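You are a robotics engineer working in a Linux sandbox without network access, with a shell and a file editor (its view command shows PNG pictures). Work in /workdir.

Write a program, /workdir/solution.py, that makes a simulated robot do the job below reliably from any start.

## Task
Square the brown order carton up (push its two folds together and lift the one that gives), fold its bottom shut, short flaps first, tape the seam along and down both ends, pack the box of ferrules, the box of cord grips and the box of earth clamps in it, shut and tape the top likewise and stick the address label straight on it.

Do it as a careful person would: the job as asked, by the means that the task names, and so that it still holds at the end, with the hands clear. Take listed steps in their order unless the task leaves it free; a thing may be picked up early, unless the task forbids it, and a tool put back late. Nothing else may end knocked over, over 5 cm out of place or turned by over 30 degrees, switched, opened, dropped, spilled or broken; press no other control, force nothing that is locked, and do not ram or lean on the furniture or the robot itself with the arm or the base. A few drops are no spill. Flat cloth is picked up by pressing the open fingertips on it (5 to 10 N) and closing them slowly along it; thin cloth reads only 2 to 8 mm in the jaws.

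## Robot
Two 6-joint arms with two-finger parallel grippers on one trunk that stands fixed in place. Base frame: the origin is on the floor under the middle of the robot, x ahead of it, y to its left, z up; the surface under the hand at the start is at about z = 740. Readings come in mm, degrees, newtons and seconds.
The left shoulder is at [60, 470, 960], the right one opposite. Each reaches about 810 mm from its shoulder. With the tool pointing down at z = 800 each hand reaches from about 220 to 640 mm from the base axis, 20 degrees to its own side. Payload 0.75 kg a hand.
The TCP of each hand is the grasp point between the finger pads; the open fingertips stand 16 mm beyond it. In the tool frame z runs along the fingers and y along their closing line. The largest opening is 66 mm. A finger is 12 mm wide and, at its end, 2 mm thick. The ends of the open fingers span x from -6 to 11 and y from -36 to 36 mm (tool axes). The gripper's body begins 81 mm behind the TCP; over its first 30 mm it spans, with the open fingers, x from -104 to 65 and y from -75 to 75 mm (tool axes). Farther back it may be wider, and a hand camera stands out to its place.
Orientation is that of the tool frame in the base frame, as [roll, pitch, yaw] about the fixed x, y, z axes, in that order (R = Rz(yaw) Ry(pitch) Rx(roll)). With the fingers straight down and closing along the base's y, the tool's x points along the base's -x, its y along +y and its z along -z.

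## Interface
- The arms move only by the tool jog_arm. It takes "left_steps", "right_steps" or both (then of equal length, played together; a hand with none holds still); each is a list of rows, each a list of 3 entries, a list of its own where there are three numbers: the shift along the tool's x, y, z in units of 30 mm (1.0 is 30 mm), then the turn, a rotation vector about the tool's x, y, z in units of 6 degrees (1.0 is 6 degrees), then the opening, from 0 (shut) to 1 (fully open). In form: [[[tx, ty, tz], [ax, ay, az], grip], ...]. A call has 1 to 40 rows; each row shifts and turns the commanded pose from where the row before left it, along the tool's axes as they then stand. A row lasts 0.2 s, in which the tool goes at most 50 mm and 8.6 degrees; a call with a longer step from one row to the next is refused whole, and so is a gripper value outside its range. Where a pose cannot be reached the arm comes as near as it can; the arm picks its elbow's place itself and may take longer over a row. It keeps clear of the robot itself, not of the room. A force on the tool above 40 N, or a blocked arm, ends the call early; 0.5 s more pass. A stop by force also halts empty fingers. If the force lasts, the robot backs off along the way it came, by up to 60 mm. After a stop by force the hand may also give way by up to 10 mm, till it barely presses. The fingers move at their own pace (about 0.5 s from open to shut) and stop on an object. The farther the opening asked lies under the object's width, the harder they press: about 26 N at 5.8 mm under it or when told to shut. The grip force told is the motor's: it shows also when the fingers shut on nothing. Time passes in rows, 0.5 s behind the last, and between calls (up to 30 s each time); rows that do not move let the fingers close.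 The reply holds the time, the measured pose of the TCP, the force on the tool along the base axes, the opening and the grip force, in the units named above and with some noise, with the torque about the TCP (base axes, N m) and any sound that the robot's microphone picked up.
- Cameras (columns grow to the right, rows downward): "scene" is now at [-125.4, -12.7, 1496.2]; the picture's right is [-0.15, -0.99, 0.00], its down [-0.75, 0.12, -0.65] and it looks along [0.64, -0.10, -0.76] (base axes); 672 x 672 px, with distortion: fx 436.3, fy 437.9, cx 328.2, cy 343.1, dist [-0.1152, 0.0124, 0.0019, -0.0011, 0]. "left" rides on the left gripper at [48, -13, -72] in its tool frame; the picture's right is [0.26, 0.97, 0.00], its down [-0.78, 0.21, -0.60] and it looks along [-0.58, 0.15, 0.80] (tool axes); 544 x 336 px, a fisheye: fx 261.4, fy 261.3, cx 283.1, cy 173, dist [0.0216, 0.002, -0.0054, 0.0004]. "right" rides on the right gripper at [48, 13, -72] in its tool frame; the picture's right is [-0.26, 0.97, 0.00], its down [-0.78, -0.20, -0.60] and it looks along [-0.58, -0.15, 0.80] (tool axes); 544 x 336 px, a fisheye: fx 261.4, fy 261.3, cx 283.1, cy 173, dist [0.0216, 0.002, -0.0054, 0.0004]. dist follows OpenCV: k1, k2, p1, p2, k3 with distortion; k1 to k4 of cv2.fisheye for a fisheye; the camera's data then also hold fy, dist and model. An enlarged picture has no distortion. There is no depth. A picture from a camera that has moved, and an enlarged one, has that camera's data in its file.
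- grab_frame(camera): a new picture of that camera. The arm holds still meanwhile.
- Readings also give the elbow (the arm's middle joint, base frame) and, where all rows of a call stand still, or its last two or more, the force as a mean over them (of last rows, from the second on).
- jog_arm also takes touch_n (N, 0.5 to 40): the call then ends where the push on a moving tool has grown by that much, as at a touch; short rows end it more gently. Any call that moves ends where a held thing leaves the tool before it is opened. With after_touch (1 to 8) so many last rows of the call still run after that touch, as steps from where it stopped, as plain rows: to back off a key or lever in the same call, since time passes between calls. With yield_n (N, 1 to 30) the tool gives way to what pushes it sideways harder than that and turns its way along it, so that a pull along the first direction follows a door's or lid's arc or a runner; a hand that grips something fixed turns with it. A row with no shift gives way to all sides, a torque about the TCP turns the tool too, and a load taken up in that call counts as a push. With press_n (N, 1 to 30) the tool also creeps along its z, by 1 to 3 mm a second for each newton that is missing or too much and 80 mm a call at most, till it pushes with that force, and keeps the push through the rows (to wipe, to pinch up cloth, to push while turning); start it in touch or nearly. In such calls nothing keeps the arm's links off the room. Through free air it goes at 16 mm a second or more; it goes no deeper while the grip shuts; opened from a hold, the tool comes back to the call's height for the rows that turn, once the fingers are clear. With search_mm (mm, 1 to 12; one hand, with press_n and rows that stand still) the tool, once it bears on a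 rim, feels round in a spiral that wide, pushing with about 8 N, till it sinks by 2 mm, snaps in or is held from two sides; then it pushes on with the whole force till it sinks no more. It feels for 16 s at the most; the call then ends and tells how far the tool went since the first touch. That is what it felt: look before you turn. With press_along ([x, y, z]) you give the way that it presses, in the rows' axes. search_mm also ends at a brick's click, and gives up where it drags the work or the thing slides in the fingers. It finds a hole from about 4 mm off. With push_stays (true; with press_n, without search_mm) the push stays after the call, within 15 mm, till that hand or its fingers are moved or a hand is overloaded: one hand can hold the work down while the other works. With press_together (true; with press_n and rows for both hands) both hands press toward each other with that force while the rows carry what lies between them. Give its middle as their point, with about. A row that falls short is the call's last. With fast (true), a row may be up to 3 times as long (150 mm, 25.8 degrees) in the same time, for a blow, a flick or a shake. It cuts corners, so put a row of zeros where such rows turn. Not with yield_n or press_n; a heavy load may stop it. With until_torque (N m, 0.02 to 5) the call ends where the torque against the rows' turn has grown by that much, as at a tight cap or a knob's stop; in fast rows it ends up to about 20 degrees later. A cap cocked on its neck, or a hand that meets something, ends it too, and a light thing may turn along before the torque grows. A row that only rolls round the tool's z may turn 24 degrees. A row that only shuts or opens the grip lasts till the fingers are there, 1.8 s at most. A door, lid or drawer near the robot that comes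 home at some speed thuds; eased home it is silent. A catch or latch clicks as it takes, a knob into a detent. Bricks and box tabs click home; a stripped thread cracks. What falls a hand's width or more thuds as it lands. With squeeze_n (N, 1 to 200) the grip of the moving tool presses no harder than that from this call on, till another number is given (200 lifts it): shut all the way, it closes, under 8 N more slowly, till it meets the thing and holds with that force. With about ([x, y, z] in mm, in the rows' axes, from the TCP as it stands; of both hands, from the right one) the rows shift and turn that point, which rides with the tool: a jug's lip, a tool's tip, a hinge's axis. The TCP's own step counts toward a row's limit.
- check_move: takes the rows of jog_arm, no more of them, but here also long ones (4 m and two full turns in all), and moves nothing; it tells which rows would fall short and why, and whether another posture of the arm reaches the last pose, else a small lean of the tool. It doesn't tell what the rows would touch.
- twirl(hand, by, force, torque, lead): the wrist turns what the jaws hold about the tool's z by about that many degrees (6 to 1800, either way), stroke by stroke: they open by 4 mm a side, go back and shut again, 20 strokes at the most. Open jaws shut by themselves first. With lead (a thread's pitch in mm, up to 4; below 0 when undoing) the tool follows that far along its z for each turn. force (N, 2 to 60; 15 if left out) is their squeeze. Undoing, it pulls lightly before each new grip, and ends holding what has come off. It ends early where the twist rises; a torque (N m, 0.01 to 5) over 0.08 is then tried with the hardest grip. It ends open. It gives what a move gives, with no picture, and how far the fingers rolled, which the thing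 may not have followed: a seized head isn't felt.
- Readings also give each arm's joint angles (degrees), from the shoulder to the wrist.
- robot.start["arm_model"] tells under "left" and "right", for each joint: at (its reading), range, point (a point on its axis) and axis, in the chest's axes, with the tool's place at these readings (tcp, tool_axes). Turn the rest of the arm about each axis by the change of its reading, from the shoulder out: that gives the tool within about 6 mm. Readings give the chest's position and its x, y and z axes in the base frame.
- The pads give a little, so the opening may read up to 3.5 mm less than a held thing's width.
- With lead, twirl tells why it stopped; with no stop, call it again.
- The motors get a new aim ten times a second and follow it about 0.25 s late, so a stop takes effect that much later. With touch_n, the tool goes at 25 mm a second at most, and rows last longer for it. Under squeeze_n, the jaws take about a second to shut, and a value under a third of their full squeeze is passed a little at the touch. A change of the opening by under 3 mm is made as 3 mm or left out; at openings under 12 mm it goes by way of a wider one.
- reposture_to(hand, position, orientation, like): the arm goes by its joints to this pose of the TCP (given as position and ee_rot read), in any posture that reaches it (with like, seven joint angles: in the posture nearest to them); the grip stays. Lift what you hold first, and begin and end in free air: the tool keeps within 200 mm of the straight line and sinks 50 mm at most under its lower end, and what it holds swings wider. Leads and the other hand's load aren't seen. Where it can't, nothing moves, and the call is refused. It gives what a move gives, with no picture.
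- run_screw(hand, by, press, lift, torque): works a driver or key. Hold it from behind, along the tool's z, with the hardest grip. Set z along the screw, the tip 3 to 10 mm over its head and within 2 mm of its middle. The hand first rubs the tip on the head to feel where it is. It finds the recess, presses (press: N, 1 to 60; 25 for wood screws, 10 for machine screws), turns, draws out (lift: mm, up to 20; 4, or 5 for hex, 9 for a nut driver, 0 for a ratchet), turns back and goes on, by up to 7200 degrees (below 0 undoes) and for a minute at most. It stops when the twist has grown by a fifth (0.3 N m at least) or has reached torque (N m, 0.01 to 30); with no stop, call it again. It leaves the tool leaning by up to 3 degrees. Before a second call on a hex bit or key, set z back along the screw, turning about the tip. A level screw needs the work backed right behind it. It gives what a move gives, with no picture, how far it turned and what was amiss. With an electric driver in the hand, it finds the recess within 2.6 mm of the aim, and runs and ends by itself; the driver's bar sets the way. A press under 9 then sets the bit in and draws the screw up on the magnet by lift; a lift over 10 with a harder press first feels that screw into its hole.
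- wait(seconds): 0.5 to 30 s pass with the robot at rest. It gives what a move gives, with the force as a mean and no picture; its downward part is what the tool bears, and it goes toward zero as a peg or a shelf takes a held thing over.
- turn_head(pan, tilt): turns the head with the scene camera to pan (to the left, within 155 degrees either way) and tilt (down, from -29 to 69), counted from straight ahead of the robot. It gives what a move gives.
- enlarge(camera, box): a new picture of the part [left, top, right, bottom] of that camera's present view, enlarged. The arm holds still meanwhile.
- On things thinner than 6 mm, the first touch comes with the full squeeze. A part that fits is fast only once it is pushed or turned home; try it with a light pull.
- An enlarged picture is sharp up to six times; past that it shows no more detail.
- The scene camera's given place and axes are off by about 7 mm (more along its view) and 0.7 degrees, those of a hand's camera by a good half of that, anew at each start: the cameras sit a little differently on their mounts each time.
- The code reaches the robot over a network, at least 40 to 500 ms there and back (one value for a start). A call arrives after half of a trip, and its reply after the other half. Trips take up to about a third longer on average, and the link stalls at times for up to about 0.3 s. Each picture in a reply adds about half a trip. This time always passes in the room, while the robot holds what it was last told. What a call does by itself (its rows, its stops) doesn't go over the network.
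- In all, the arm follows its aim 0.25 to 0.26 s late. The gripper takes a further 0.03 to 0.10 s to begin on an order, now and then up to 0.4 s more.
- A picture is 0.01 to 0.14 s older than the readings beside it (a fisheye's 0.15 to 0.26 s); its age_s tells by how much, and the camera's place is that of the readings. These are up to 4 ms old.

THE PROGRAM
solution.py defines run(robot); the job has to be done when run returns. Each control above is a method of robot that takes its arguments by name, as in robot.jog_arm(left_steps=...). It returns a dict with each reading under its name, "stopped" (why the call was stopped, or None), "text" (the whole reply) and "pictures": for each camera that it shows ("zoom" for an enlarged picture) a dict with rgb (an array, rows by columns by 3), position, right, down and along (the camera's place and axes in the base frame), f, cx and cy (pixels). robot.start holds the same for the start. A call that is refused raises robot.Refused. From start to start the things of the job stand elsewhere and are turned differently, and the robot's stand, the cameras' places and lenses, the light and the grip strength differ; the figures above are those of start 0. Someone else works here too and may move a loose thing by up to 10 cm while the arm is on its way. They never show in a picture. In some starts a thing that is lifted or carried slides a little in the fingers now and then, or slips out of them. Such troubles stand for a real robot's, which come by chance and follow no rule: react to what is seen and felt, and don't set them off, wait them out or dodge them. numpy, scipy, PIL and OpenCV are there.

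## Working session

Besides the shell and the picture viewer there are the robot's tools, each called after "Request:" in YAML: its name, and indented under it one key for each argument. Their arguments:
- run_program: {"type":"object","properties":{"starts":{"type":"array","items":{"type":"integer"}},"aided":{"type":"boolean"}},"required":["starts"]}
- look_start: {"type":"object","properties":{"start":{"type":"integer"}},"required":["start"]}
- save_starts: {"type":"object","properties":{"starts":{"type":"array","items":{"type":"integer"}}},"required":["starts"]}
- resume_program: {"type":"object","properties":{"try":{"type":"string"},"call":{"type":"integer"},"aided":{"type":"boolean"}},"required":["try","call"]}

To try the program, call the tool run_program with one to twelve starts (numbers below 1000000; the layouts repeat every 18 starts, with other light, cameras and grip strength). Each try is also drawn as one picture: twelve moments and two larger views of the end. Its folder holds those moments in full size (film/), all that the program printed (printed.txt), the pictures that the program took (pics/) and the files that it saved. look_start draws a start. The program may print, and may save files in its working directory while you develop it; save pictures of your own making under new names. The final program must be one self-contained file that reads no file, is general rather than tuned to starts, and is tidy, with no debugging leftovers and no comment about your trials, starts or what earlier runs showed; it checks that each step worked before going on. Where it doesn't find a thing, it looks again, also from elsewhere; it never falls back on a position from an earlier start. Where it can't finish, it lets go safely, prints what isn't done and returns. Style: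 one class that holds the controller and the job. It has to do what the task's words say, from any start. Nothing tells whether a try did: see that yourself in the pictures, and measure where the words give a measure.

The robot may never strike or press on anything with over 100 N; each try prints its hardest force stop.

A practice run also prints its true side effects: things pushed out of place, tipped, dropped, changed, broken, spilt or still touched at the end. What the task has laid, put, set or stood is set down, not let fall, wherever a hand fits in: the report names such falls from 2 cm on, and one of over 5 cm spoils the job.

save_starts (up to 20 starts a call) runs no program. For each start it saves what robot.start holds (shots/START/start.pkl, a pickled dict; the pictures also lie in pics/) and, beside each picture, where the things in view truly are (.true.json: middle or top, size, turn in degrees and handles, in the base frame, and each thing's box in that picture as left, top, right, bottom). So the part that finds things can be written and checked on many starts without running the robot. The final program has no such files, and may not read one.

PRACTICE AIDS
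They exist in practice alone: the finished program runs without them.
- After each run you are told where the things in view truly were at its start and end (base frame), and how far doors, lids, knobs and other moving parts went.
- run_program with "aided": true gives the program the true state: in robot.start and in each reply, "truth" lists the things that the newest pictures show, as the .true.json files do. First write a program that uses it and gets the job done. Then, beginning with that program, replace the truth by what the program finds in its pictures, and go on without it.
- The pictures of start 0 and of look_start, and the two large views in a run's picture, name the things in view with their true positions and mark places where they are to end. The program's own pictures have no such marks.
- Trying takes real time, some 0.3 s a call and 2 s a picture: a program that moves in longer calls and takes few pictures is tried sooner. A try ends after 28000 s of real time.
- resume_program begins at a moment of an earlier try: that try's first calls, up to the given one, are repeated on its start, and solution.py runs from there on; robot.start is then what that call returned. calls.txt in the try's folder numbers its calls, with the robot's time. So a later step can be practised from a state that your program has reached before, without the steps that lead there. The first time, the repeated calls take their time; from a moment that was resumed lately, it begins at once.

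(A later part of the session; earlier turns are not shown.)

```bash
cd /workdir; cat src/a_head.py src/b_motion.py
```

```text
"""Squares up, tapes, packs, shuts and labels an order carton with two soft arms.

Lengths are in mm, angles in degrees, forces in N, all in the base frame.  A hand's pose is the
place of its fingertips and the axes of its tool.
"""
import functools
import itertools
import re

import cv2
import numpy as np
from scipy.optimize import least_squares
from scipy.spatial.distance import cdist
from scipy.spatial.transform import Rotation

X, Y, Z = np.eye(3)
SIDE = {'left': 1, 'right': -1}
TABLE = 740.0
TAPING_YAW = -10
TIP = np.array([2.0, 0.0, 16.0])
LIMITS = np.array([[-172, 172], [-100, 68], [6, 174], [-172, 172], [-102, 122], [-172, 172]], float)
STIFFNESS = np.array([75, 270, 110, 58, 70, 8.0])
SAG = np.array([0, -0.32, 0.36, 0, 0, 0])
FRICTION = np.array([0.08, 0.09, 0.37, 0.14, 0.18, 0.11])
DRAG = np.array([0, 0.58, 0, 0, 0, 0])
JOINT_STEP = np.array([4.5, 4.5, 5.5, 7, 7, 7])
PARK = np.array([0, -22, 110, 0, 92, 0.0])
SURVEY_POSTURES = ((67, 23, 100, -68, 33, -59), (75, 27, 91, -59, 78, -117), (52, 48, 54, -46, 109, -114),
                   (69, 53, 48, -53, 106, -76), (40, 36, 60, 10, 95, 103), (43, 45, 60, 60, 75, 27),
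                   (10, 12, 114, 65, 57, 88), (-5, 20, 102, 58, 85, 70))
WOOD = np.array([205, 165, 105.0])
ROLLER = np.array([141.5, -50.5, 0])
BOXES = {'ferrules': (100, 50, 42), 'cord grips': (85, 55, 45), 'earth clamps': (110, 48, 40)}


def vec(*parts):
    return np.array(parts, float)


def norm(v):
    return float(np.linalg.norm(v))


def unit(v):
    return v / norm(v)


def sind(angle):
    return np.sin(np.radians(angle))


def cosd(angle):
    return np.cos(np.radians(angle))


def heading(angle):
    return vec(cosd(angle), sind(angle), 0)


def bearing(v):
    return float(np.degrees(np.arctan2(v[1], v[0])))


def wrap(angle, period=360):
    return (angle + period / 2) % period - period / 2


def level(point, z):
    return vec(point[0], point[1], z)


def spin(vector):
    """The rotation matrix of a rotation vector."""
    return cv2.Rodrigues(np.radians(np.asarray(vector, float)))[0]


def turn_of(matrix):
    return np.degrees(Rotation.from_matrix(matrix).as_rotvec())


def frame(z, x):
    """Tool axes with the fingers along z and the hand camera on the side of x."""
    z = unit(z)
    x = unit(x - z * (x @ z))
    return np.column_stack([x, np.cross(z, x), z])


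def lattice(*axes):
    return np.stack(np.meshgrid(*axes, indexing='ij'), -1).reshape(-1, len(axes)).astype(float)


GUN_PARTS = (np.array([vec(35, 7.5, z) + 55 * heading(angle) for angle in range(0, 360, 15) for z in (-24, 24)]),
             lattice((-153, -93, -33), (-29, -3), (-20, 16)),
             np.array([middle + 15 * heading(angle) + z * Z for middle in (vec(32, -35, 0), ROLLER)
                       for angle in range(0, 360, 30) for z in (-24, 24)]))


def arm_chain(hand, q):
    """Fingertips, tool axes, and a point and the direction of each joint's axis."""
    sign = -SIDE[hand]
    shoulder = vec(60, 470 * SIDE[hand], 960)
    waist = spin(Z * sign * q[0])
    elbow = shoulder + waist @ spin(Y * q[1]) @ vec(60, 0, 300)
    forearm = waist @ spin(Y * (q[1] + q[2] - 90))
    wrist = elbow + 300 * forearm[:, 0]
    bent = forearm @ spin(X * sign * q[3]) @ spin(Y * q[4])
    axes = bent @ spin(X * sign * q[5]) @ np.column_stack([-Z, Y, X])
    points = np.array([shoulder, shoulder, elbow, wrist, wrist, wrist])
    directions = np.array([sign * Z, waist[:, 1], waist[:, 1], sign * forearm[:, 0], bent[:, 1], sign * bent[:, 0]])
    return wrist + axes @ (TIP + 199.7 * Z), axes, points, directions


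def forward(hand, q):
    return arm_chain(hand, q)[:2]


def inverse(hand, tip, axes, flipped=None):
    """Joint angles for a pose, or None where it is out of reach.  The wrist is flipped if that turns it less."""
    sign = -SIDE[hand]
    wrist = tip - axes @ (TIP + 199.7 * Z) - vec(60, 470 * SIDE[hand], 960)
    span, upper = norm(wrist), np.hypot(60, 300)
    if not 40 < span < upper + 298:
        return None
    rise = np.degrees(np.arcsin(wrist[2] / span) + np.arccos((upper ** 2 + span ** 2 - 300 ** 2) / (2 * upper * span)))
    pitch = 180 - rise - np.degrees(np.arccos((upper ** 2 + 300 ** 2 - span ** 2) / (600 * upper)))
    shoulder = 90 - rise - np.degrees(np.arctan2(60, 300))
    rest = (spin(Z * bearing(wrist)) @ spin(Y * pitch)).T @ axes @ np.column_stack([-Z, Y, X]).T
    roll, twist = np.degrees(np.arctan2([rest[1, 0], rest[0, 1]], [-rest[2, 0], rest[0, 2]]))
    bend = np.degrees(np.arccos(np.clip(rest[0, 0], -1, 1)))
    if abs(roll) > 115 if flipped is None else flipped:
        roll, bend, twist = wrap(roll + 180), -bend, wrap(twist + 180)
    q = vec(sign * bearing(wrist), shoulder, pitch - shoulder + 90, sign * roll, bend, sign * twist)
    return q if np.all((q > LIMITS[:, 0]) & (q < LIMITS[:, 1])) else None


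def in_reach(hand, tip, axes, flipped=None):
    """Whether a pose can be reached with the elbow still somewhat bent."""
    q = inverse(hand, tip, axes, flipped)
    return q is not None and q[2] > 18


def nearest(hand, tip, axes, near):
    """The joint angles for a pose that the arm gets to from near without swinging its wrist round, or None."""
    found = [q for q in (inverse(hand, tip, axes, flipped) for flipped in (False, True))
             if q is not None and abs(q - near)[[3, 5]].max() < 100]
    return min(found, key=lambda q: norm(q - near), default=None)


def joint_line(start, end, pace):
    count = int(np.max(abs(end - start) / JOINT_STEP) / pace) + 1
    return list(np.linspace(start, end, count + 1)[1:])


@functools.lru_cache(None)
def hand_hull(hand, opening):
    """Points on the outside of a hand, from its fingertips in the tool's axes."""
    parts = [lattice((-18, 22), np.linspace(-75, 75, 7), (-72, -98)), lattice((-40, 12), (-28, 28), (-110, -130)),
             lattice((43, 59), -13 * SIDE[hand] + vec(-9, 9), (-72, -90))]
    parts += [lattice((x,), (-22, 0, 22), (z,)) for x, z in ((-102, -93), (-113, -116), (-72, -136), (-62, -113))]
    parts += [np.array([33 * heading(a) + z * Z for a in range(0, 360, 45)]) for z in (-140, -175, -215)]
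    for back, side in itertools.product((0, 15, 33, 50, 66), (-1, 1)):
        across = side * (opening / 2 + vec(0.09 * back, 2 + 0.38 * back))
        parts.append(lattice((-3.5 - 0.28 * back, 7.5 + 0.34 * back), across, (16 - back,)))
    return np.vstack(parts) - TIP


def project(camera, points):
    local = (points - camera['position']) @ camera['axes']
    x, y = local[..., 0] / local[..., 2], local[..., 1] / local[..., 2]
    if camera.get('model') == 'fisheye':
        angle = np.arctan2(np.hypot(local[..., 0], local[..., 1]), local[..., 2])
        gain = angle * np.polyval([*camera['dist'][::-1], 1], angle ** 2) / (np.hypot(x, y) + 1e-12)
        x, y = x * gain, y * gain
    elif camera.get('model') == 'radial':
        k1, k2, p1, p2, k3 = camera['dist']
        r2 = x * x + y * y
        gain = np.polyval([k3, k2, k1, 1], r2)
        x, y = x * gain + 2 * p1 * x * y + p2 * (r2 + 2 * x * x), y * gain + p1 * (r2 + 2 * y * y) + 2 * p2 * x * y
    return np.stack([camera['f'] * x + camera['cx'], camera.get('fy', camera['f']) * y + camera['cy']], -1)


def fisheye_rays(camera, pixels):
    """Directions through pixels of a hand camera, in that camera's axes."""
    lens = np.array([[camera['f'], 0, camera['cx']], [0, camera['fy'], camera['cy']], [0, 0, 1]])
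    flat = cv2.fisheye.undistortPoints(pixels.reshape(-1, 1, 2).astype(float), lens, np.array(camera['dist'], float))
    return np.c_[flat.reshape(-1, 2), np.ones(len(pixels))]


def on_height(origin, rays, z):
    return origin + rays * ((z - origin[2]) / rays[:, 2])[:, None]


def sample(image, pixels):
    """Interpolated values of an image at pixels; zero outside it."""
    flat = pixels.reshape(-1, 2).astype(np.float32)
    padded = np.vstack([flat, np.zeros((-len(flat) % 256, 2), np.float32)]).reshape(-1, 256, 2)
    values = cv2.remap(image, padded, None, cv2.INTER_LINEAR)
    return values.reshape(-1, *image.shape[2:])[:len(flat)].reshape(*pixels.shape[:-1], *image.shape[2:])


def climb(score, start, steps, rounds=3):
    """A local maximum of score, by steps along each parameter that are halved round by round."""
    best = np.array(start, float)
    top = score(best)
    for size in 0.5 ** np.arange(rounds):
        for _ in range(12):
            before = top
            for i, sign in itertools.product(np.flatnonzero(steps), (1, -1)):
                trial = best.copy()
                trial[i] += sign * size * steps[i]
                value = score(trial)
                if value > top:
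                    best, top = trial, value
            if top == before:
                break
    return best, top


def carton_axes(carton):
    """Columns: along the long walls, across them, and toward the end whose flaps are worked on."""
    ahead = heading(carton['yaw'])
    left = np.cross(Z, ahead)
    if carton['lie'] == 'side':
        return np.column_stack([Z, left, -ahead]) @ spin((90 - carton['angle']) * Z)
    return np.column_stack((-left, Z, -ahead) if carton['lie'] == 'tube' else (ahead, left, Z))


def carton_faces(carton):
    """The walls and flaps as (corner, side, side).  Flaps are counted near, left, far, right."""
    slant = 70 * heading(carton['angle'])
    corners = [-100 * X - slant, -100 * X + slant, 100 * X + slant, 100 * X - slant]
    other = 90 if carton['lie'] in ('side', 'upright') else 0
    faces = []
    for i, corner in enumerate(corners):
        side = corners[(i + 1) % 4] - corner
        out, hinge = unit(np.cross(Z, side)), 55 if i % 2 else 51.2
        faces.append((corner + 3.5 * out - hinge * Z, side, 2 * hinge * Z))
        for end, fold in ((Z, carton['flaps'][i]), (-Z, other)):
            face = cosd(fold) * out + sind(fold) * end
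            faces.append((corner + hinge * end + 3.5 * face + 2 * unit(side), side - 4 * unit(side),
                          70.5 * (cosd(fold) * end - sind(fold) * out)))
    height = {'tube': 3.5 + slant[1], 'legs': 126, 'side': 103.5, 'upright': 57.5}[carton['lie']]
    faces = np.array(faces) @ carton_axes(carton).T
    faces[:, 0] += level(carton['centre'], TABLE + height)
    return faces


def block_faces(top, yaw, size):
    length, width, height = (spin(Z * yaw) * size).T
    corner = top - (length + width) / 2
    return np.array([(corner, length, width), (corner, length, -height), (corner, width, -height),
                     (corner + width, length, -height), (corner + length, width, -height)])


def spots_on(faces):
    return (faces[:, :1] + lattice((0.15, 0.5, 0.85), (0.2, 0.8)) @ faces[:, 1:]).reshape(-1, 3)


def outline(faces, eye, spacing=9):
    """Points and directions on those edges of the faces that can be seen from eye."""
    corner, first, second = faces[:, 0], faces[:, 1], faces[:, 2]
    starts = np.vstack([corner, corner, corner + first, corner + second])
    spans = np.vstack([first, second, second, first])
    lengths = np.linalg.norm(spans, axis=1)
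    counts = np.round(lengths / spacing + 0.013).astype(int)
    edge = np.repeat(np.arange(len(counts)), counts)
    part = (np.arange(len(edge)) - np.repeat(np.cumsum(counts) - counts, counts) + 0.5) / counts[edge]
    points = starts[edge] + part[:, None] * spans[edge]
    dual = np.linalg.inv(np.stack([first, second, np.cross(first, second)], -1))
    origin = np.einsum('fij,fj->fi', dual, eye - corner)[:, None]
    rays = (points - eye) @ dual.transpose(0, 2, 1)
    depth = -origin[..., 2] / (rays[..., 2] + 1e-15)
    hits = origin[..., :2] + depth[..., None] * rays[..., :2]
    seen = ~((abs(hits - 0.5) < 0.515).all(-1) & (depth > 0) & (depth < 0.995)).any(0)
    return points[seen], (spans / np.maximum(lengths, 1e-9)[:, None])[edge][seen]


class Packer:
    """The controller of both arms, what it sees, and the job.  A step that fails raises RuntimeError."""

    def __init__(self, robot):
        self.robot = robot
        self.now = robot.start
        self.offset = {hand: np.zeros(6) for hand in SIDE}
        self.trim = {hand: np.zeros(6) for hand in SIDE}
        self.slack = {hand: np.zeros(6) for hand in SIDE}
        self.aim = {hand: self.joints(hand) for hand in SIDE}
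        self.goal = {hand: (self.joints(hand), 66.0, np.zeros(3)) for hand in SIDE}
        self.adrift = set(SIDE)
        self.carried = {hand: np.zeros((0, 3)) for hand in SIDE}
        self.lever = {hand: np.zeros(3) for hand in SIDE}
        self.load = {hand: (np.zeros(3), 0) for hand in SIDE}
        self.holding = dict.fromkeys(SIDE)
        self.boxes, self.packed = {}, []
        self.near = 200
        self.scene_error = np.zeros(6)
        self.tint = np.ones(3)
        self.card_hue = 33.2
        self.obstacles = {'platform': (vec(-325, 0, 833), 0, 500, 900), 'unknown': (vec(600, 0, 862), 0, 400, 900)}

    # ------------------------------------------------------------------ moving the arms

    def joints(self, hand):
        return np.delete(self.now[hand + '_joint angles'], 2) + self.offset[hand]

    def pose(self, hand):
        return forward(hand, self.joints(hand))

    def target(self, hand):
        return forward(hand, self.goal[hand][0])

    def width(self, hand):
        return self.now[hand + '_grip_width']

    def deflection(self, hand, q, force):
        """How far the soft joints give under the arm's weight, its load and a push at the end of its lever."""
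        tip, axes, points, directions = arm_chain(hand, q)
        middle, weight = self.load[hand]
        torques = sum(np.cross(directions, tip + axes @ place - points) @ push
                      for place, push in ((self.lever[hand], force), (middle, weight * Z), (-130 * Z, 4.7 * Z)))
        torques[1] += np.cross(directions[1], points[2] - points[1]) @ Z * 9.5
        return SAG + np.degrees(torques / 1000 / STIFFNESS)

    def miss(self, hand):
        """How far the end of the hand's lever is from where it should be."""
        (tip, axes), (to, onto) = self.pose(hand), self.target(hand)
        return tip - to + (axes - onto) @ self.lever[hand]

    def plan_rows(self, hand, path):
        """Rows along a path of (joints, opening, force), whether each is too long, and the state after it."""
        aim, slack = self.aim[hand], self.slack[hand]
        q, _, force = self.goal[hand]
        last = q + self.deflection(hand, q, force)
        rows = []
        for step in path:
            give = self.deflection(hand, step[0], step[2])
            loaded = step[0] + give
            slack = np.clip(slack + (loaded - last) / 0.08, -1, 1)
            before, (tip, axes) = aim, forward(hand, aim)
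            aim, last = loaded - self.offset[hand] + self.trim[hand] + (FRICTION + DRAG * abs(give)) * slack, loaded
            aim[4] = np.copysign(max(abs(aim[4]), 2), aim[4])
            to, onto = forward(hand, aim)
            shift, turn = axes.T @ (to - onto @ TIP - tip) + TIP, turn_of(axes.T @ onto)
            most = 2 if aim[4] * before[4] < 0 else 12
            long = norm(shift) > 49 or norm(turn) > 8.5 or np.delete(abs(aim - before), 4).max() > most
            rows.append(([(shift / 30).tolist(), (turn / 6).tolist(), float(np.clip(step[1] / 66, 0, 1))], long, step, aim, slack))
        return rows

    def play(self, paths):
        """Runs joint paths together.  False where a force or a limit ended them early."""
        count = max(map(len, paths.values()))
        paths = {hand: path + path[-1:] * (count - len(path)) for hand, path in paths.items()}
        while count:
            rows = {hand: self.plan_rows(hand, path[:40]) for hand, path in paths.items()}
            steps = {hand + '_steps': [row[0] for row in planned] for hand, planned in rows.items()}
            long = [i for planned in rows.values() for i, row in enumerate(planned) if row[1]]
            if long:
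                self.split_row(paths, min(long))
                count += 1
                if count > 600:
                    raise RuntimeError('a move could not be cut into rows')
                continue
            self.now = self.robot.jog_arm(**steps)
            text = self.now['text']
            stopped = bool(self.now['stopped']) or 'out of reach' in text
            done = min(count, 40)
            if stopped:
                row = re.search(r'row (\d+)', text)
                done = int(np.clip(int(row.group(1)), 1, done)) if row else done
            for hand, planned in rows.items():
                self.goal[hand], self.aim[hand], self.slack[hand] = planned[done - 1][2:]
            if stopped:
                self.adrift.update(paths)
                if 'held thing left' not in text:
                    self.aim.update({hand: self.joints(hand) - self.offset[hand] for hand in paths})
                    self.goal.update({hand: (self.joints(hand), self.goal[hand][1], np.zeros(3)) for hand in paths})
                    return False
            paths = {hand: path[done:] for hand, path in paths.items()}
            count -= done
        return True

    def split_row(self, paths, index):
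        for hand, path in paths.items():
            before = path[index - 1] if index else (self.aim[hand] + self.offset[hand] - self.trim[hand],
                                                    self.goal[hand][1], np.zeros(3))
            path.insert(index, tuple((a + b) / 2 for a, b in zip(before, path[index])))

    def move(self, speed=12, turn=5, rest=1, left=None, right=None):
        """Straight moves through waypoints (fingertips, axes[, opening[, force]]); None keeps a part."""
        ways = {hand: way if isinstance(way, list) else [way]
                for hand, way in (('left', left), ('right', right)) if way is not None}
        last = {hand: (*self.target(hand), *self.goal[hand][1:]) for hand in ways}
        paths = {hand: [] for hand in ways}
        for i in range(max(map(len, ways.values()))):
            ends = {}
            for hand, way in ways.items():
                given = (*way[min(i, len(way) - 1)], None, None)
                ends[hand] = [old if new is None else new for old, new in zip(last[hand][:3], given)]
                ends[hand].append(np.zeros(3) if given[3] is None else given[3])
            count = int(np.ceil(max(max(norm(end[0] - last[hand][0]) / speed, norm(end[3] - last[hand][3]) / 3,
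                                        norm(turn_of(end[1] @ last[hand][1].T)) / turn, 1)
                                    for hand, end in ends.items())))
            for (hand, end), part in itertools.product(ends.items(), np.arange(1, count + 1) / count):
                tip, axes, opening, force = last[hand]
                axes = spin(part * turn_of(end[1] @ axes.T)) @ axes
                q = nearest(hand, tip + part * (end[0] - tip), axes, (paths[hand] or [self.goal[hand]])[-1][0])
                if q is None:
                    raise RuntimeError(f'the {hand} hand cannot reach {np.round(end[0])}')
                paths[hand].append((q, opening + part * (end[2] - opening), force + part * (end[3] - force)))
            last = ends
        if not self.play({hand: path + path[-1:] * rest for hand, path in paths.items()}):
            raise RuntimeError('a hand was stopped')

    def feel(self, hand, pose, way):
        """Presses lightly on a face that should be at a pose, and returns how much farther along a way it is."""
        for depth in (3, 6, 9, 12):
            self.move(3, rest=2, **{hand: (pose[0] + depth * way, pose[1])})
            if self.miss(hand) @ way < -2.2:
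                break
        return (self.pose(hand)[0] - pose[0]) @ way

    def grip(self, hand, opening, rows=3):
        q, _, force = self.goal[hand]
        return self.play({hand: [(q, opening, force)] * rows})

    def settle(self, *hands, within=1.8):
        """Makes up for what is left of sag and friction, with the hands in free air."""
        for _ in range(3):
            off = [hand for hand in hands if norm(self.pose(hand)[0] - self.target(hand)[0]) > within]
            if not off:
                break
            for hand in off:
                error = self.goal[hand][0] - self.joints(hand)
                self.trim[hand] += 0.8 * error
                self.slack[hand] = np.where(abs(error) > 0.12, np.sign(error), self.slack[hand])
            self.play({hand: [self.goal[hand]] * 2 for hand in off})

    def anchor(self, hand):
        """Gives the arm an absolute command, so that later rows start from a known one."""
        read = self.joints(hand) - self.offset[hand]
        tip, axes = forward(hand, read)
        try:
            self.now = self.robot.reposture_to(
                hand=hand, position=(tip - axes @ TIP).tolist(), like=np.insert(read, 2, 0).tolist(),
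                orientation=Rotation.from_matrix(axes).as_euler('xyz', degrees=True).tolist())
        except self.robot.Refused:
            return
        self.aim[hand] = read
        self.adrift.discard(hand)

    # ------------------------------------------------------------------ free ways

    def body(self, hand, q, opening):
        """Points on a hand, its load and the underside of its forearm."""
        tip, axes, joints, _ = arm_chain(hand, q)
        points = np.vstack([hand_hull(hand, round(opening)), self.carried[hand]]) @ axes.T + tip
        return np.vstack([points, np.linspace(joints[2], joints[3], 6) - 35 * Z])

    def gap(self, points, ignore=()):
        """The least distance of some points from the things."""
        least = np.inf
        for name, (top, yaw, half_length, half_width) in self.obstacles.items():
            if name not in ignore:
                local = (points - top) @ spin(Z * yaw)
                gaps = np.c_[abs(local[:, :2]) - (half_length, half_width), local[:, 2]]
                least = min(least, (np.linalg.norm(np.maximum(gaps, 0), axis=1) + np.minimum(gaps.max(1), 0)).min())
        return least

    def clearance(self, hand, q, opening, ignore=()):
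        """The least distance of an arm from the table, the things and the other arm."""
        points = self.body(hand, q, opening)
        other = 'left' if hand == 'right' else 'right'
        return min(points[:, 2].min() - TABLE, self.gap(points, ignore),
                   cdist(points, self.body(other, *self.goal[other][:2])).min() - 20)

    def route(self, hand, end, opening):
        """The shortest clear way of the joints, straight or by way of raised postures."""
        start = self.goal[hand][0]
        need = min(15, *(self.clearance(hand, q, opening) - 3 for q in (start, end)))

        def raised(q):
            tip, axes = forward(hand, q)
            found = [nearest(hand, tip + lift * Z + aside * SIDE[hand] * Y, axes, q)
                     for lift, aside in ((50, 0), (110, 0), (180, 0), (260, 0), (110, 80), (200, 120))]
            return [[]] + [[q] for q in found if q is not None]

        ways = [[start, *first, *middle, *second, end]
                for first, second, middle in itertools.product(raised(start), raised(end), ([], [PARK]))]
        for way in sorted(ways, key=lambda way: np.max(abs(np.diff(way, axis=0)) / JOINT_STEP, axis=1).sum()):
            path = [q for a, b in zip(way, way[1:]) for q in joint_line(a, b, 0.8 if self.holding[hand] else 1)]
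            if all(self.clearance(hand, q, opening) >= need for q in path):
                return path
        raise RuntimeError(f'no clear way for the {hand} hand')

    def travel(self, **ends):
        """Takes hands through free air to (fingertips, axes, opening[, flipped wrist]) or (joints, opening)."""
        for _ in range(3):
            paths = {}
            for hand, end in ends.items():
                q, opening = end if len(end) == 2 else (inverse(hand, end[0], end[1], *end[3:]), end[2])
                if q is None:
                    raise RuntimeError(f'the {hand} hand cannot reach {np.round(end[0])}')
                path = self.route(hand, q, max(opening, self.goal[hand][1]))
                if hand in self.adrift or any(step[4] * self.goal[hand][0][4] < 0 for step in path):
                    self.anchor(hand)
                self.trim[hand] = np.zeros(6)
                paths[hand] = [(step, opening, np.zeros(3)) for step in path + path[-1:]]
            if self.play(paths):
                self.adrift.update(hand for hand in ends if norm(self.pose(hand)[0] - self.target(hand)[0]) > 7)
                return
            if 'out of reach' not in self.now['text']:
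                break
        raise RuntimeError('a hand was stopped on its way')

    def approach(self, find, plan, seen=None):
        """Takes hands to the poses planned for a thing, and anew if it has been moved meanwhile.

        Hands that hide the thing make way for a clear look.
        """
        thing = seen or find()
        for _ in range(3):
            ends, before, hidden = plan(thing), thing, False
            self.travel(**ends)
            try:
                thing = find()
            except RuntimeError:
                self.park(*ends)
                thing, hidden = find(), True
            if norm(thing['centre'] - before['centre']) < 10 and abs(wrap(thing['yaw'] - before['yaw'], 180)) < 7:
                if hidden:
                    self.travel(**ends)
                self.settle(*ends)
                return thing
        raise RuntimeError('a thing does not stay where it is seen')

    def abroad(self, *hands):
        return [hand for hand in hands or SIDE if norm(self.goal[hand][0] - PARK) > 1]

    def park(self, *hands):
        if self.abroad(*hands):
            self.travel(**{hand: (PARK, 0 if self.holding[hand] else 66) for hand in self.abroad(*hands)})

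    def best_posture(self, hand, choices, ignore=(), margin=8):
        """The first choice whose poses (fingertips, axes, opening) are all in reach and clear, else the clearest."""
        best = None
        for choice, poses in choices:
            joints = [inverse(hand, *pose[:2]) for pose in poses]
            if any(q is None or q[4] * np.sign(joints[0][4]) < 10 or q[2] < 25 for q in joints):
                continue
            gap = min(self.clearance(hand, q, pose[2], ignore) for q, pose in zip(joints, poses))
            if gap >= margin:
                return choice
            if gap > 0 and (best is None or gap > best[0]):
                best = (gap, choice)
```

```bash
cd /workdir; cat src/j_pack.py src/z_run.py src/g_flaps.py
```

```text
    # ------------------------------------------------------------------ packing

    def see_box(self, name):
        """A box where it was last seen, or else anywhere round about, or from above in the carton or the tray."""
        best = None
        known, tray, carton = self.boxes.get(name), self.tray['centre'], self.carton['centre']
        searches = [(known['centre'], known['yaw'], 15, 8, False)] if known else []
        searches += [(tray, self.tray['yaw'] + 90, 115, 16, False), (known['centre'] if known else tray, 0, 190, 88, False)]
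        if known and not self.abroad():
            searches += [(carton, 0, 190, 88, False), (carton, 0, 130, 88, True), (tray, 0, 130, 88, True)]
        for centre, yaw, reach, swing, by_hand in searches:
            view = self.look_by_hand(centre) if by_hand else self.look(level(centre, 780), 100 + reach)
            box = self.find_box(view, name, vec(*centre[:2], yaw), reach, swing)
            best = box if best is None or box['quality'] > best['quality'] else best
            if best['quality'] > 0.55:
                break
        if best['quality'] < (0.55 if self.abroad() else 0.35):
            raise RuntimeError(f'the box of {name} is not to be seen')
        return self.note_box(name, best)

    def note_box(self, name, box):
        self.boxes[name] = box
        self.obstacles[name] = (box['centre'], box['yaw'], BOXES[name][0] / 2, BOXES[name][1] / 2)
        return box

    def box_grasp(self, name, box, end, lean, skew, back=0):
        """Fingertips near one end of a box, with the hand leaning toward its other end."""
        toward = end * heading(box['yaw'] + skew)
        axes = frame(-cosd(lean) * Z - sind(lean) * toward, toward)
        tip = box['centre'] - (BOXES[name][0] / 2 - 28) * end * heading(box['yaw']) - 16 * Z
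        return tip - back * axes[:, 2], axes, 66

    def packing_way(self, hand, name, carton):
        """Poses down to where a box is let go and up again, with the cameras threaded in between the flaps.

        The outer boxes go in with the hand rolled, and each shoves those before it up to the near end.
        """
        def pose(along, across, z, lean):
            return (level(carton['centre'] - along * ahead - across * side, z),
                    spin(roll * left) @ frame(-cosd(lean) * Z - sind(lean) * side, side))

        def shaft(along):
            return [pose(share * along, *rest) for share, *rest in (
                (0.8, middle, 985, 28), (0.8, middle + 3, 925, 22), (0.9, 29, 870, 16), (0.95, 29, 838, 17), (1, 29, 806, 25))]

        down, shove, end, roll = {'ferrules': (38, 40, 40, 14), 'cord grips': (-21, 20, 13, 0),
                                  'earth clamps': (-39, -26, -41, -14)}[name]
        ahead = heading(carton['yaw'])
        left = np.cross(Z, ahead)
        side, middle = SIDE[hand] * left, BOXES[name][0] / 2 - 28
        return shaft(down) + [pose(shove, 29, 804, 25), pose(end, 29, 804, 25), pose(end, 29, 783, 28)], shaft(end)[::-1]

    def plan_pick(self, hand, name, box, anyhow=False, spare=0):
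        """How a hand can take a box, even if that were somewhat farther off, or None.

        Only a box that is taken squarely and with the hand leaning well over can go into the carton.
        """
        box = dict(box, centre=box['centre'] + spare * heading(-55 * SIDE[hand]))
        choices = [(end, lean, skew) for leans in ((34, 40, 46), (20, 5))[:1 + anyhow]
                   for skew in ((0, 12, -12, 24, -24) if anyhow else (0,)) for end in (1, -1) for lean in leans]
        return self.best_posture(hand, ((choice, [self.box_grasp(name, box, *choice, back) for back in (0, 70)])
                                        for choice in choices), ignore=(name,))

    def reaches_carton(self, hand, carton, margin=0):
        carton = dict(carton, centre=carton['centre'] + margin * heading(-60 * SIDE[hand]))
        return all(inverse(hand, *pose) is not None for name in BOXES for pose in self.packing_way(hand, name, carton)[0])

    def take_box(self, hand, name, anyhow=False):
        def plan(box):
            choice[:] = self.plan_pick(hand, name, box, anyhow) or ()
            if not choice:
                raise RuntimeError(f'the box of {name} is out of reach')
            return {hand: self.box_grasp(name, box, *choice, 70)}

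        choice = []
        box = self.approach(lambda: self.see_box(name), plan)
        tip, axes, _ = self.box_grasp(name, box, *choice)
        self.move(12, **{hand: (tip - 26 * axes[:, 2], axes)})
        self.settle(hand)
        self.move(8, **{hand: (tip, axes)})
        self.grip(hand, 0, 4)
        if not BOXES[name][2] - 6 < self.width(hand) < BOXES[name][1] + 5 + abs(choice[2]) / 3:
            self.grip(hand, 66)
            self.move(15, **{hand: (tip - 70 * axes[:, 2], axes)})
            raise RuntimeError(f'the box of {name} was missed')
        self.holding[hand] = (name, tip, axes)
        del self.obstacles[name]
        hull = lattice(np.linspace(-0.5, 0.5, 7), np.linspace(-0.5, 0.5, 4), (-1, 0)) * BOXES[name]
        self.carried[hand] = (box['centre'] + hull @ spin(Z * box['yaw']).T - tip) @ axes
        self.move(12, **{hand: (tip + 70 * Z, axes)})

    def set_box_down(self, hand, tip, axes):
        self.travel(**{hand: (tip + 70 * Z, axes, 0)})
        if self.width(hand) > 20:
            self.move(8, rest=2, **{hand: (tip, axes)})
            self.grip(hand, 66)
            self.move(15, **{hand: (tip - 70 * axes[:, 2], axes)})
        self.empty(hand)

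    def put_in(self, hand, name):
        carton = self.approach(self.locate, lambda carton: {hand: (*self.packing_way(hand, name, carton)[0][0], 0)}, self.carton)
        way, back = self.packing_way(hand, name, carton)
        for count, pose in enumerate(way[1:], 1):
            if self.width(hand) < 20:
                self.move(12, **{hand: way[count - 1::-1]})
                self.empty(hand)
                raise RuntimeError(f'the box of {name} has slipped out')
            self.move(10 if count < 3 else 6, **{hand: pose})
            if self.miss(hand)[2] > (10 if count < 5 else 22):
                back = way[count - 1::-1]
                if self.pose(hand)[0][2] < TABLE + 88:
                    break
                self.move(12, **{hand: back})
                raise RuntimeError(f'the box of {name} does not go in')
        self.grip(hand, min(66, BOXES[name][1] + 7), 4)
        self.empty(hand)
        self.packed.append(name)
        self.move(10, **{hand: back})

    def hand_over(self, name, taker):
        """Moves a box to a free spot of the table or the tray where a hand can take it for packing."""
        giver = next((hand for hand in SIDE if self.plan_pick(hand, name, self.boxes[name], True)), 'left')
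        self.take_box(giver, name, True)
        _, tip, axes = self.holding[giver]
        box, size = self.boxes[name], BOXES[name]
        footprint = lattice(np.linspace(-0.5, 0.5, 7), (-0.5, 0, 0.5), (-1,)) * size
        spots = lattice(np.arange(self.near + 70, 560, 12), np.arange(-150, 151, 12), (TABLE + size[2],))
        for spot, turn in itertools.product(sorted(spots, key=lambda spot: norm(spot[:2] - (self.near + 120, 0))),
                                            (0, 15, -15, 30, -30, 45, -45, 60, -60, 90, -90)):
            base = spot + footprint @ spin(Z * (box['yaw'] + turn)).T
            on_tray = np.all(abs((base - self.tray['centre']) @ spin(Z * self.tray['yaw']))[:, :2] < (132, 58))
            if self.gap(base, ('tray',) * int(on_tray)) < 14:
                continue
            moved = dict(box, centre=spot + 4 * on_tray * Z, yaw=box['yaw'] + turn)
            pose = moved['centre'] + spin(Z * turn) @ (tip - box['centre']), spin(Z * turn) @ axes
            poses = [(pose[0] + shift, pose[1], 66) for shift in (25 * Z, 70 * Z - 10 * SIDE[giver] * Y, -70 * pose[1][:, 2])]
            if self.best_posture(giver, [(pose, poses)]) and self.plan_pick(taker, name, moved, spare=12):
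                self.set_box_down(giver, *pose)
                self.note_box(name, moved)
                self.park()
                return
        raise RuntimeError(f'there is no room to hand the box of {name} over')

    def pack(self, name):
        if name in self.packed:
            return
        carton, box = self.locate(), self.see_box(name)
        if np.all(abs((box['centre'] - carton['centre']) @ carton_axes(carton))[:2] < (90, 60)):
            self.packed.append(name)
            del self.obstacles[name]
            return
        beside_tray = dict(carton, yaw=0, centre=vec(carton['centre'][0], min(-40, self.tray_edge() - 86), 0))
        hand = 'left' if self.reaches_carton('left', beside_tray, 10) else 'right'
        if not self.plan_pick(hand, name, box, spare=5 * (hand == 'right')):
            self.hand_over(name, hand)
        if not self.reaches_carton(hand, carton, 3):
            self.shift(beside_tray['centre'] if hand == 'left' else self.turning_site()[0], 0, 12)
        self.take_box(hand, name)
        self.put_in(hand, name)
        self.park()

    # ------------------------------------------------------------------ the job

    def empty(self, hand):
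        self.holding[hand] = None
        self.carried[hand], self.lever[hand], self.load[hand] = np.zeros((0, 3)), np.zeros(3), (np.zeros(3), 0)

    def let_go(self):
        """Backs both hands off, puts down what they hold and parks them."""
        for hand in SIDE:
            tip, axes = self.pose(hand)
            opening = 0 if self.holding[hand] else min(66, self.width(hand) + 12)
            ways = [(tip + back * axes[:, 2] + up * Z, axes, opening) for back, up in ((-40, 70), (-50, 20), (0, 50))]
            for attempt in [functools.partial(self.move, **{hand: way}) for way in ways if tip[2] < 1000]:
                if self.attempt(attempt):
                    break
        for hand, held in self.holding.items():
            if held:
                self.attempt(self.put_gun_back if held == 'gun' else functools.partial(self.set_box_down, hand, *held[1:]))
        for hand in SIDE:
            self.attempt(functools.partial(self.park, hand))

    def attempt(self, action):
        try:
            action()
        except (RuntimeError, self.robot.Refused) as trouble:
            print(trouble)
            return False
        return True

    def close_top(self):
        self.shift(self.taping_site(), TAPING_YAW, 24)
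        self.fold_flaps()

    def steps(self):
        def taping(face):
            return [(f'taping one end of its {face}', functools.partial(self.tape, True)), ('turning it round', self.turn_round),
                    (f'taping the other end of its {face}', functools.partial(self.tape, False))]

        return [('finding the things', self.survey), ('squaring the carton up', self.square),
                ('standing it bottom up', self.stand), ('folding its bottom', self.fold_flaps), *taping('bottom'),
                ('turning it over', self.turn_over),
                *[(f'packing the {name}', functools.partial(self.pack, name)) for name in BOXES],
                ('folding its top', self.close_top), *taping('top'), ('sticking the label on', self.stick_label)]

    def work(self):
        steps = self.steps()
        for done, (_, step) in enumerate(steps):
            for _ in range(3):
                if self.attempt(step):
                    break
                self.let_go()
            else:
                print('Not done: ' + ', '.join(name for name, _ in steps[done:]))
                return
        print('The carton is packed, taped and labelled.')


def run(robot):
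    Packer(robot).work()

    # ------------------------------------------------------------------ folding the flaps

    def hinge(self, carton, flap):
        """The middle of a flap's hinge, and the way into the carton from there."""
        inward = heading(carton['yaw'] - 90 * flap)
        height = {'legs': 179, 'upright': 110.5}[carton['lie']] + 4 * (flap % 2)
        return level(carton['centre'] - (70 if flap % 2 else 100) * inward, TABLE + height), inward

    def see_flap(self, flap, low, high):
        """How far a flap is folded, within the range that the last move on it leaves possible."""
        self.park('right')
        return self.locate(loose={flap: (low, high)})['flaps'][flap]

    def crease(self, flap):
        """Squeezes a short flap against the inside of its wall, so that it springs back no higher than level."""
        def pose(carton, inside, up, opening):
            hinge, inward = self.hinge(carton, flap)
            left = np.cross(Z, heading(carton['yaw']))
            axes = spin(-6 * np.cross(Z, inward)) @ frame(-Z, -left)
            inner = axes[:, 1] * np.sign(axes[:, 1] @ inward)
            return hinge + 5 * left + inside * inward + up * Z - opening / 2 * inner, axes, opening

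        carton = self.approach(self.locate, lambda carton: {'right': pose(carton, 90, 92, 66)}, self.carton)
        self.move(12, right=[pose(carton, 45, 60, 66), pose(carton, 45, -28, 66)])
        self.move(5, rest=3, right=[pose(carton, max(opening - 7, 14), -28, opening) for opening in (56, 48, 40, 32, 26, 13)])
        self.now = self.robot.wait(seconds=6 if carton['lie'] == 'upright' else 3)
        self.move(12, right=[pose(carton, 45, -28, 66), pose(carton, 45, 45, 66), pose(carton, 90, 92, 66)])
        self.carton['flaps'][flap] = 90

    def wedge(self, flap):
        """Wedges a short flap over with the slanted back of the shut fingers, and pushes it flat."""
        def pose(carton, inside, up, lean):
            hinge, inward = self.hinge(carton, flap)
            right = heading(carton['yaw'] - 90)
            return hinge - 5 * right + inside * inward + up * Z, spin(lean * np.cross(Z, inward)) @ frame(-Z, right), 0

        def on_edge(carton, angle, up):
            lean, run = np.interp(angle, (7, 35), (18, 35)), np.interp(angle, (0, 60), (16, 36))
            return pose(carton, 70 * sind(angle) - run * cosd(67 - lean) - 5,
                        70 * cosd(angle) - run * sind(67 - lean) + 3 + up, lean)

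        start = np.clip(self.carton['flaps'][flap], -10, 50)
        carton = self.approach(self.locate, lambda carton: {'right': on_edge(carton, start, 36)}, self.carton)
        angles = np.linspace(start, 60, 13)
        self.move(5, right=[on_edge(carton, angle, -8) for angle in angles[:5]])
        if norm(self.miss('right')) > 19:
            self.move(12, right=on_edge(carton, start, 36))
            raise RuntimeError('a short flap is jammed')
        self.move(5, right=[on_edge(carton, angle, -8) for angle in angles[5:]]
                  + [pose(carton, *point) for point in ((28, 6, 33), (32, -4, 18), (38, -16, 5))])
        self.move(12, right=[pose(carton, 34, 30, 5), pose(carton, 28, 85, 10)])
        self.carton['flaps'][flap] = 47

    def fold_short(self, flap):
        for _ in range(3):
            if self.carton['flaps'][flap] < 33:
                self.wedge(flap)
                self.see_flap(flap, -10, 65 if flap else 52)
        if self.carton['flaps'][flap] < 33:
            raise RuntimeError('a short flap does not fold')
        for count in range(3):
            if self.carton['flaps'][flap] < 87 or count == 0:
                self.crease(flap)
                self.see_flap(flap, 45 if flap else 60, 100)
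        if self.carton['flaps'][flap] < 78:
            raise RuntimeError('a short flap stands too high')

    def fold_long(self):
        """Folds both long flaps at once.  Of each open hand one finger pushes a flap, the other braces the wall below."""
        def poses(carton, fold, gap=0, push=0):
            both = {}
            for hand, flap, slant in (('left', 1, 16), ('right', 3, 0)):
                hinge, inward = self.hinge(carton, flap)
                along, face = sind(fold) * inward + cosd(fold) * Z, sind(fold) * Z - cosd(fold) * inward
                upper = 46 * along + 3.5 * face
                reach = (upper @ inward + 3.5) / 66
                across = reach * inward + np.sqrt(1 - reach ** 2) * Z
                seam = np.cross(inward, Z)
                fingers = spin(slant * across) @ np.cross(across, seam)
                both[hand] = (hinge + upper - 2 * Z - 33 * across - gap * inward,
                              frame(fingers, SIDE[hand] * np.cross(fingers, across)), 66, -push * face)
            return both

        def sweep(speed, *points):
            self.move(speed, rest=2, **{hand: [poses(carton, *point)[hand] for point in points] for hand in SIDE})

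        carton = self.approach(self.locate, lambda carton: {
            hand: (*pose[:3], False) for hand, pose in poses(carton, 10, 45).items()}, self.carton)
        sweep(8, (10, 18))
        self.settle(*SIDE)
        for folds in ((10, 20, 30), (40, 50, 60), (70, 80, 90)):
            sweep(4, *[(fold, 0, min(fold / 3, 8.5)) for fold in folds])
            if max(norm(self.miss(hand)) for hand in SIDE) > 24:
                break
        else:
            self.now = self.robot.wait(seconds=3)
        sweep(10, (folds[0] - 10, 12), (25, 50))
        self.park()

    def lid(self):
        """The middle of the shut flaps' upper face, the way along the seam and the way to the left."""
        ahead = heading(self.carton['yaw'])
        return level(self.carton['centre'], self.hinge(self.carton, 1)[0][2] + 0.5), ahead, np.cross(Z, ahead)

    def hold_way(self, along, aside):
        """Poses that bring the shut left fingers down on the long flaps; None for one that is out of reach."""
        top, ahead, left = self.lid()
        spot = top + along * ahead + aside * left
        over = spot + min(0, aside) * 1.7 * left
        slants = [frame(-sind(tilt) * heading(self.carton['yaw'] + angle) - cosd(tilt) * Z, Z)
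                  for tilt, angle in ((66, 104), (66, 108), (69, 112), (72, 117), (78, 117))]
        return [next(((tip, axes, 0) for axes in slants if in_reach('left', tip, axes)), None)
                for tip in (over + 72 * Z, over + 50 * Z, (over + spot) / 2 + 22 * Z, spot + 5 * Z)]

    def hold_flaps(self, along, aside):
        """Shuts the long flaps and holds the carton down with the left hand."""
        way = self.hold_way(along, aside)
        if not all(way):
            raise RuntimeError('the long flaps are out of reach')
        self.travel(left=way[0])
        self.move(6, left=[way[1], (*way[2], -3 * Z)])
        self.move(6, rest=2, left=(*way[3], -16 * Z))

    def release_flaps(self):
        self.move(15, rest=0, left=(self.target('left')[0] + 65 * Z, None))
        self.park('left')

    def fold_flaps(self):
        """Folds the short flaps in for good, and the long ones as far as they will stay."""
        if min(self.locate()['flaps'][1::2]) < 20:
            for flap in (0, 2):
                self.fold_short(flap)
        self.fold_long()
        if min(self.locate(loose={1: (-5, 65), 3: (-5, 65)}, flaps=[90, 47, 90, 47])['flaps'][1::2]) < 33:
            raise RuntimeError('a long flap stands too high')
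```

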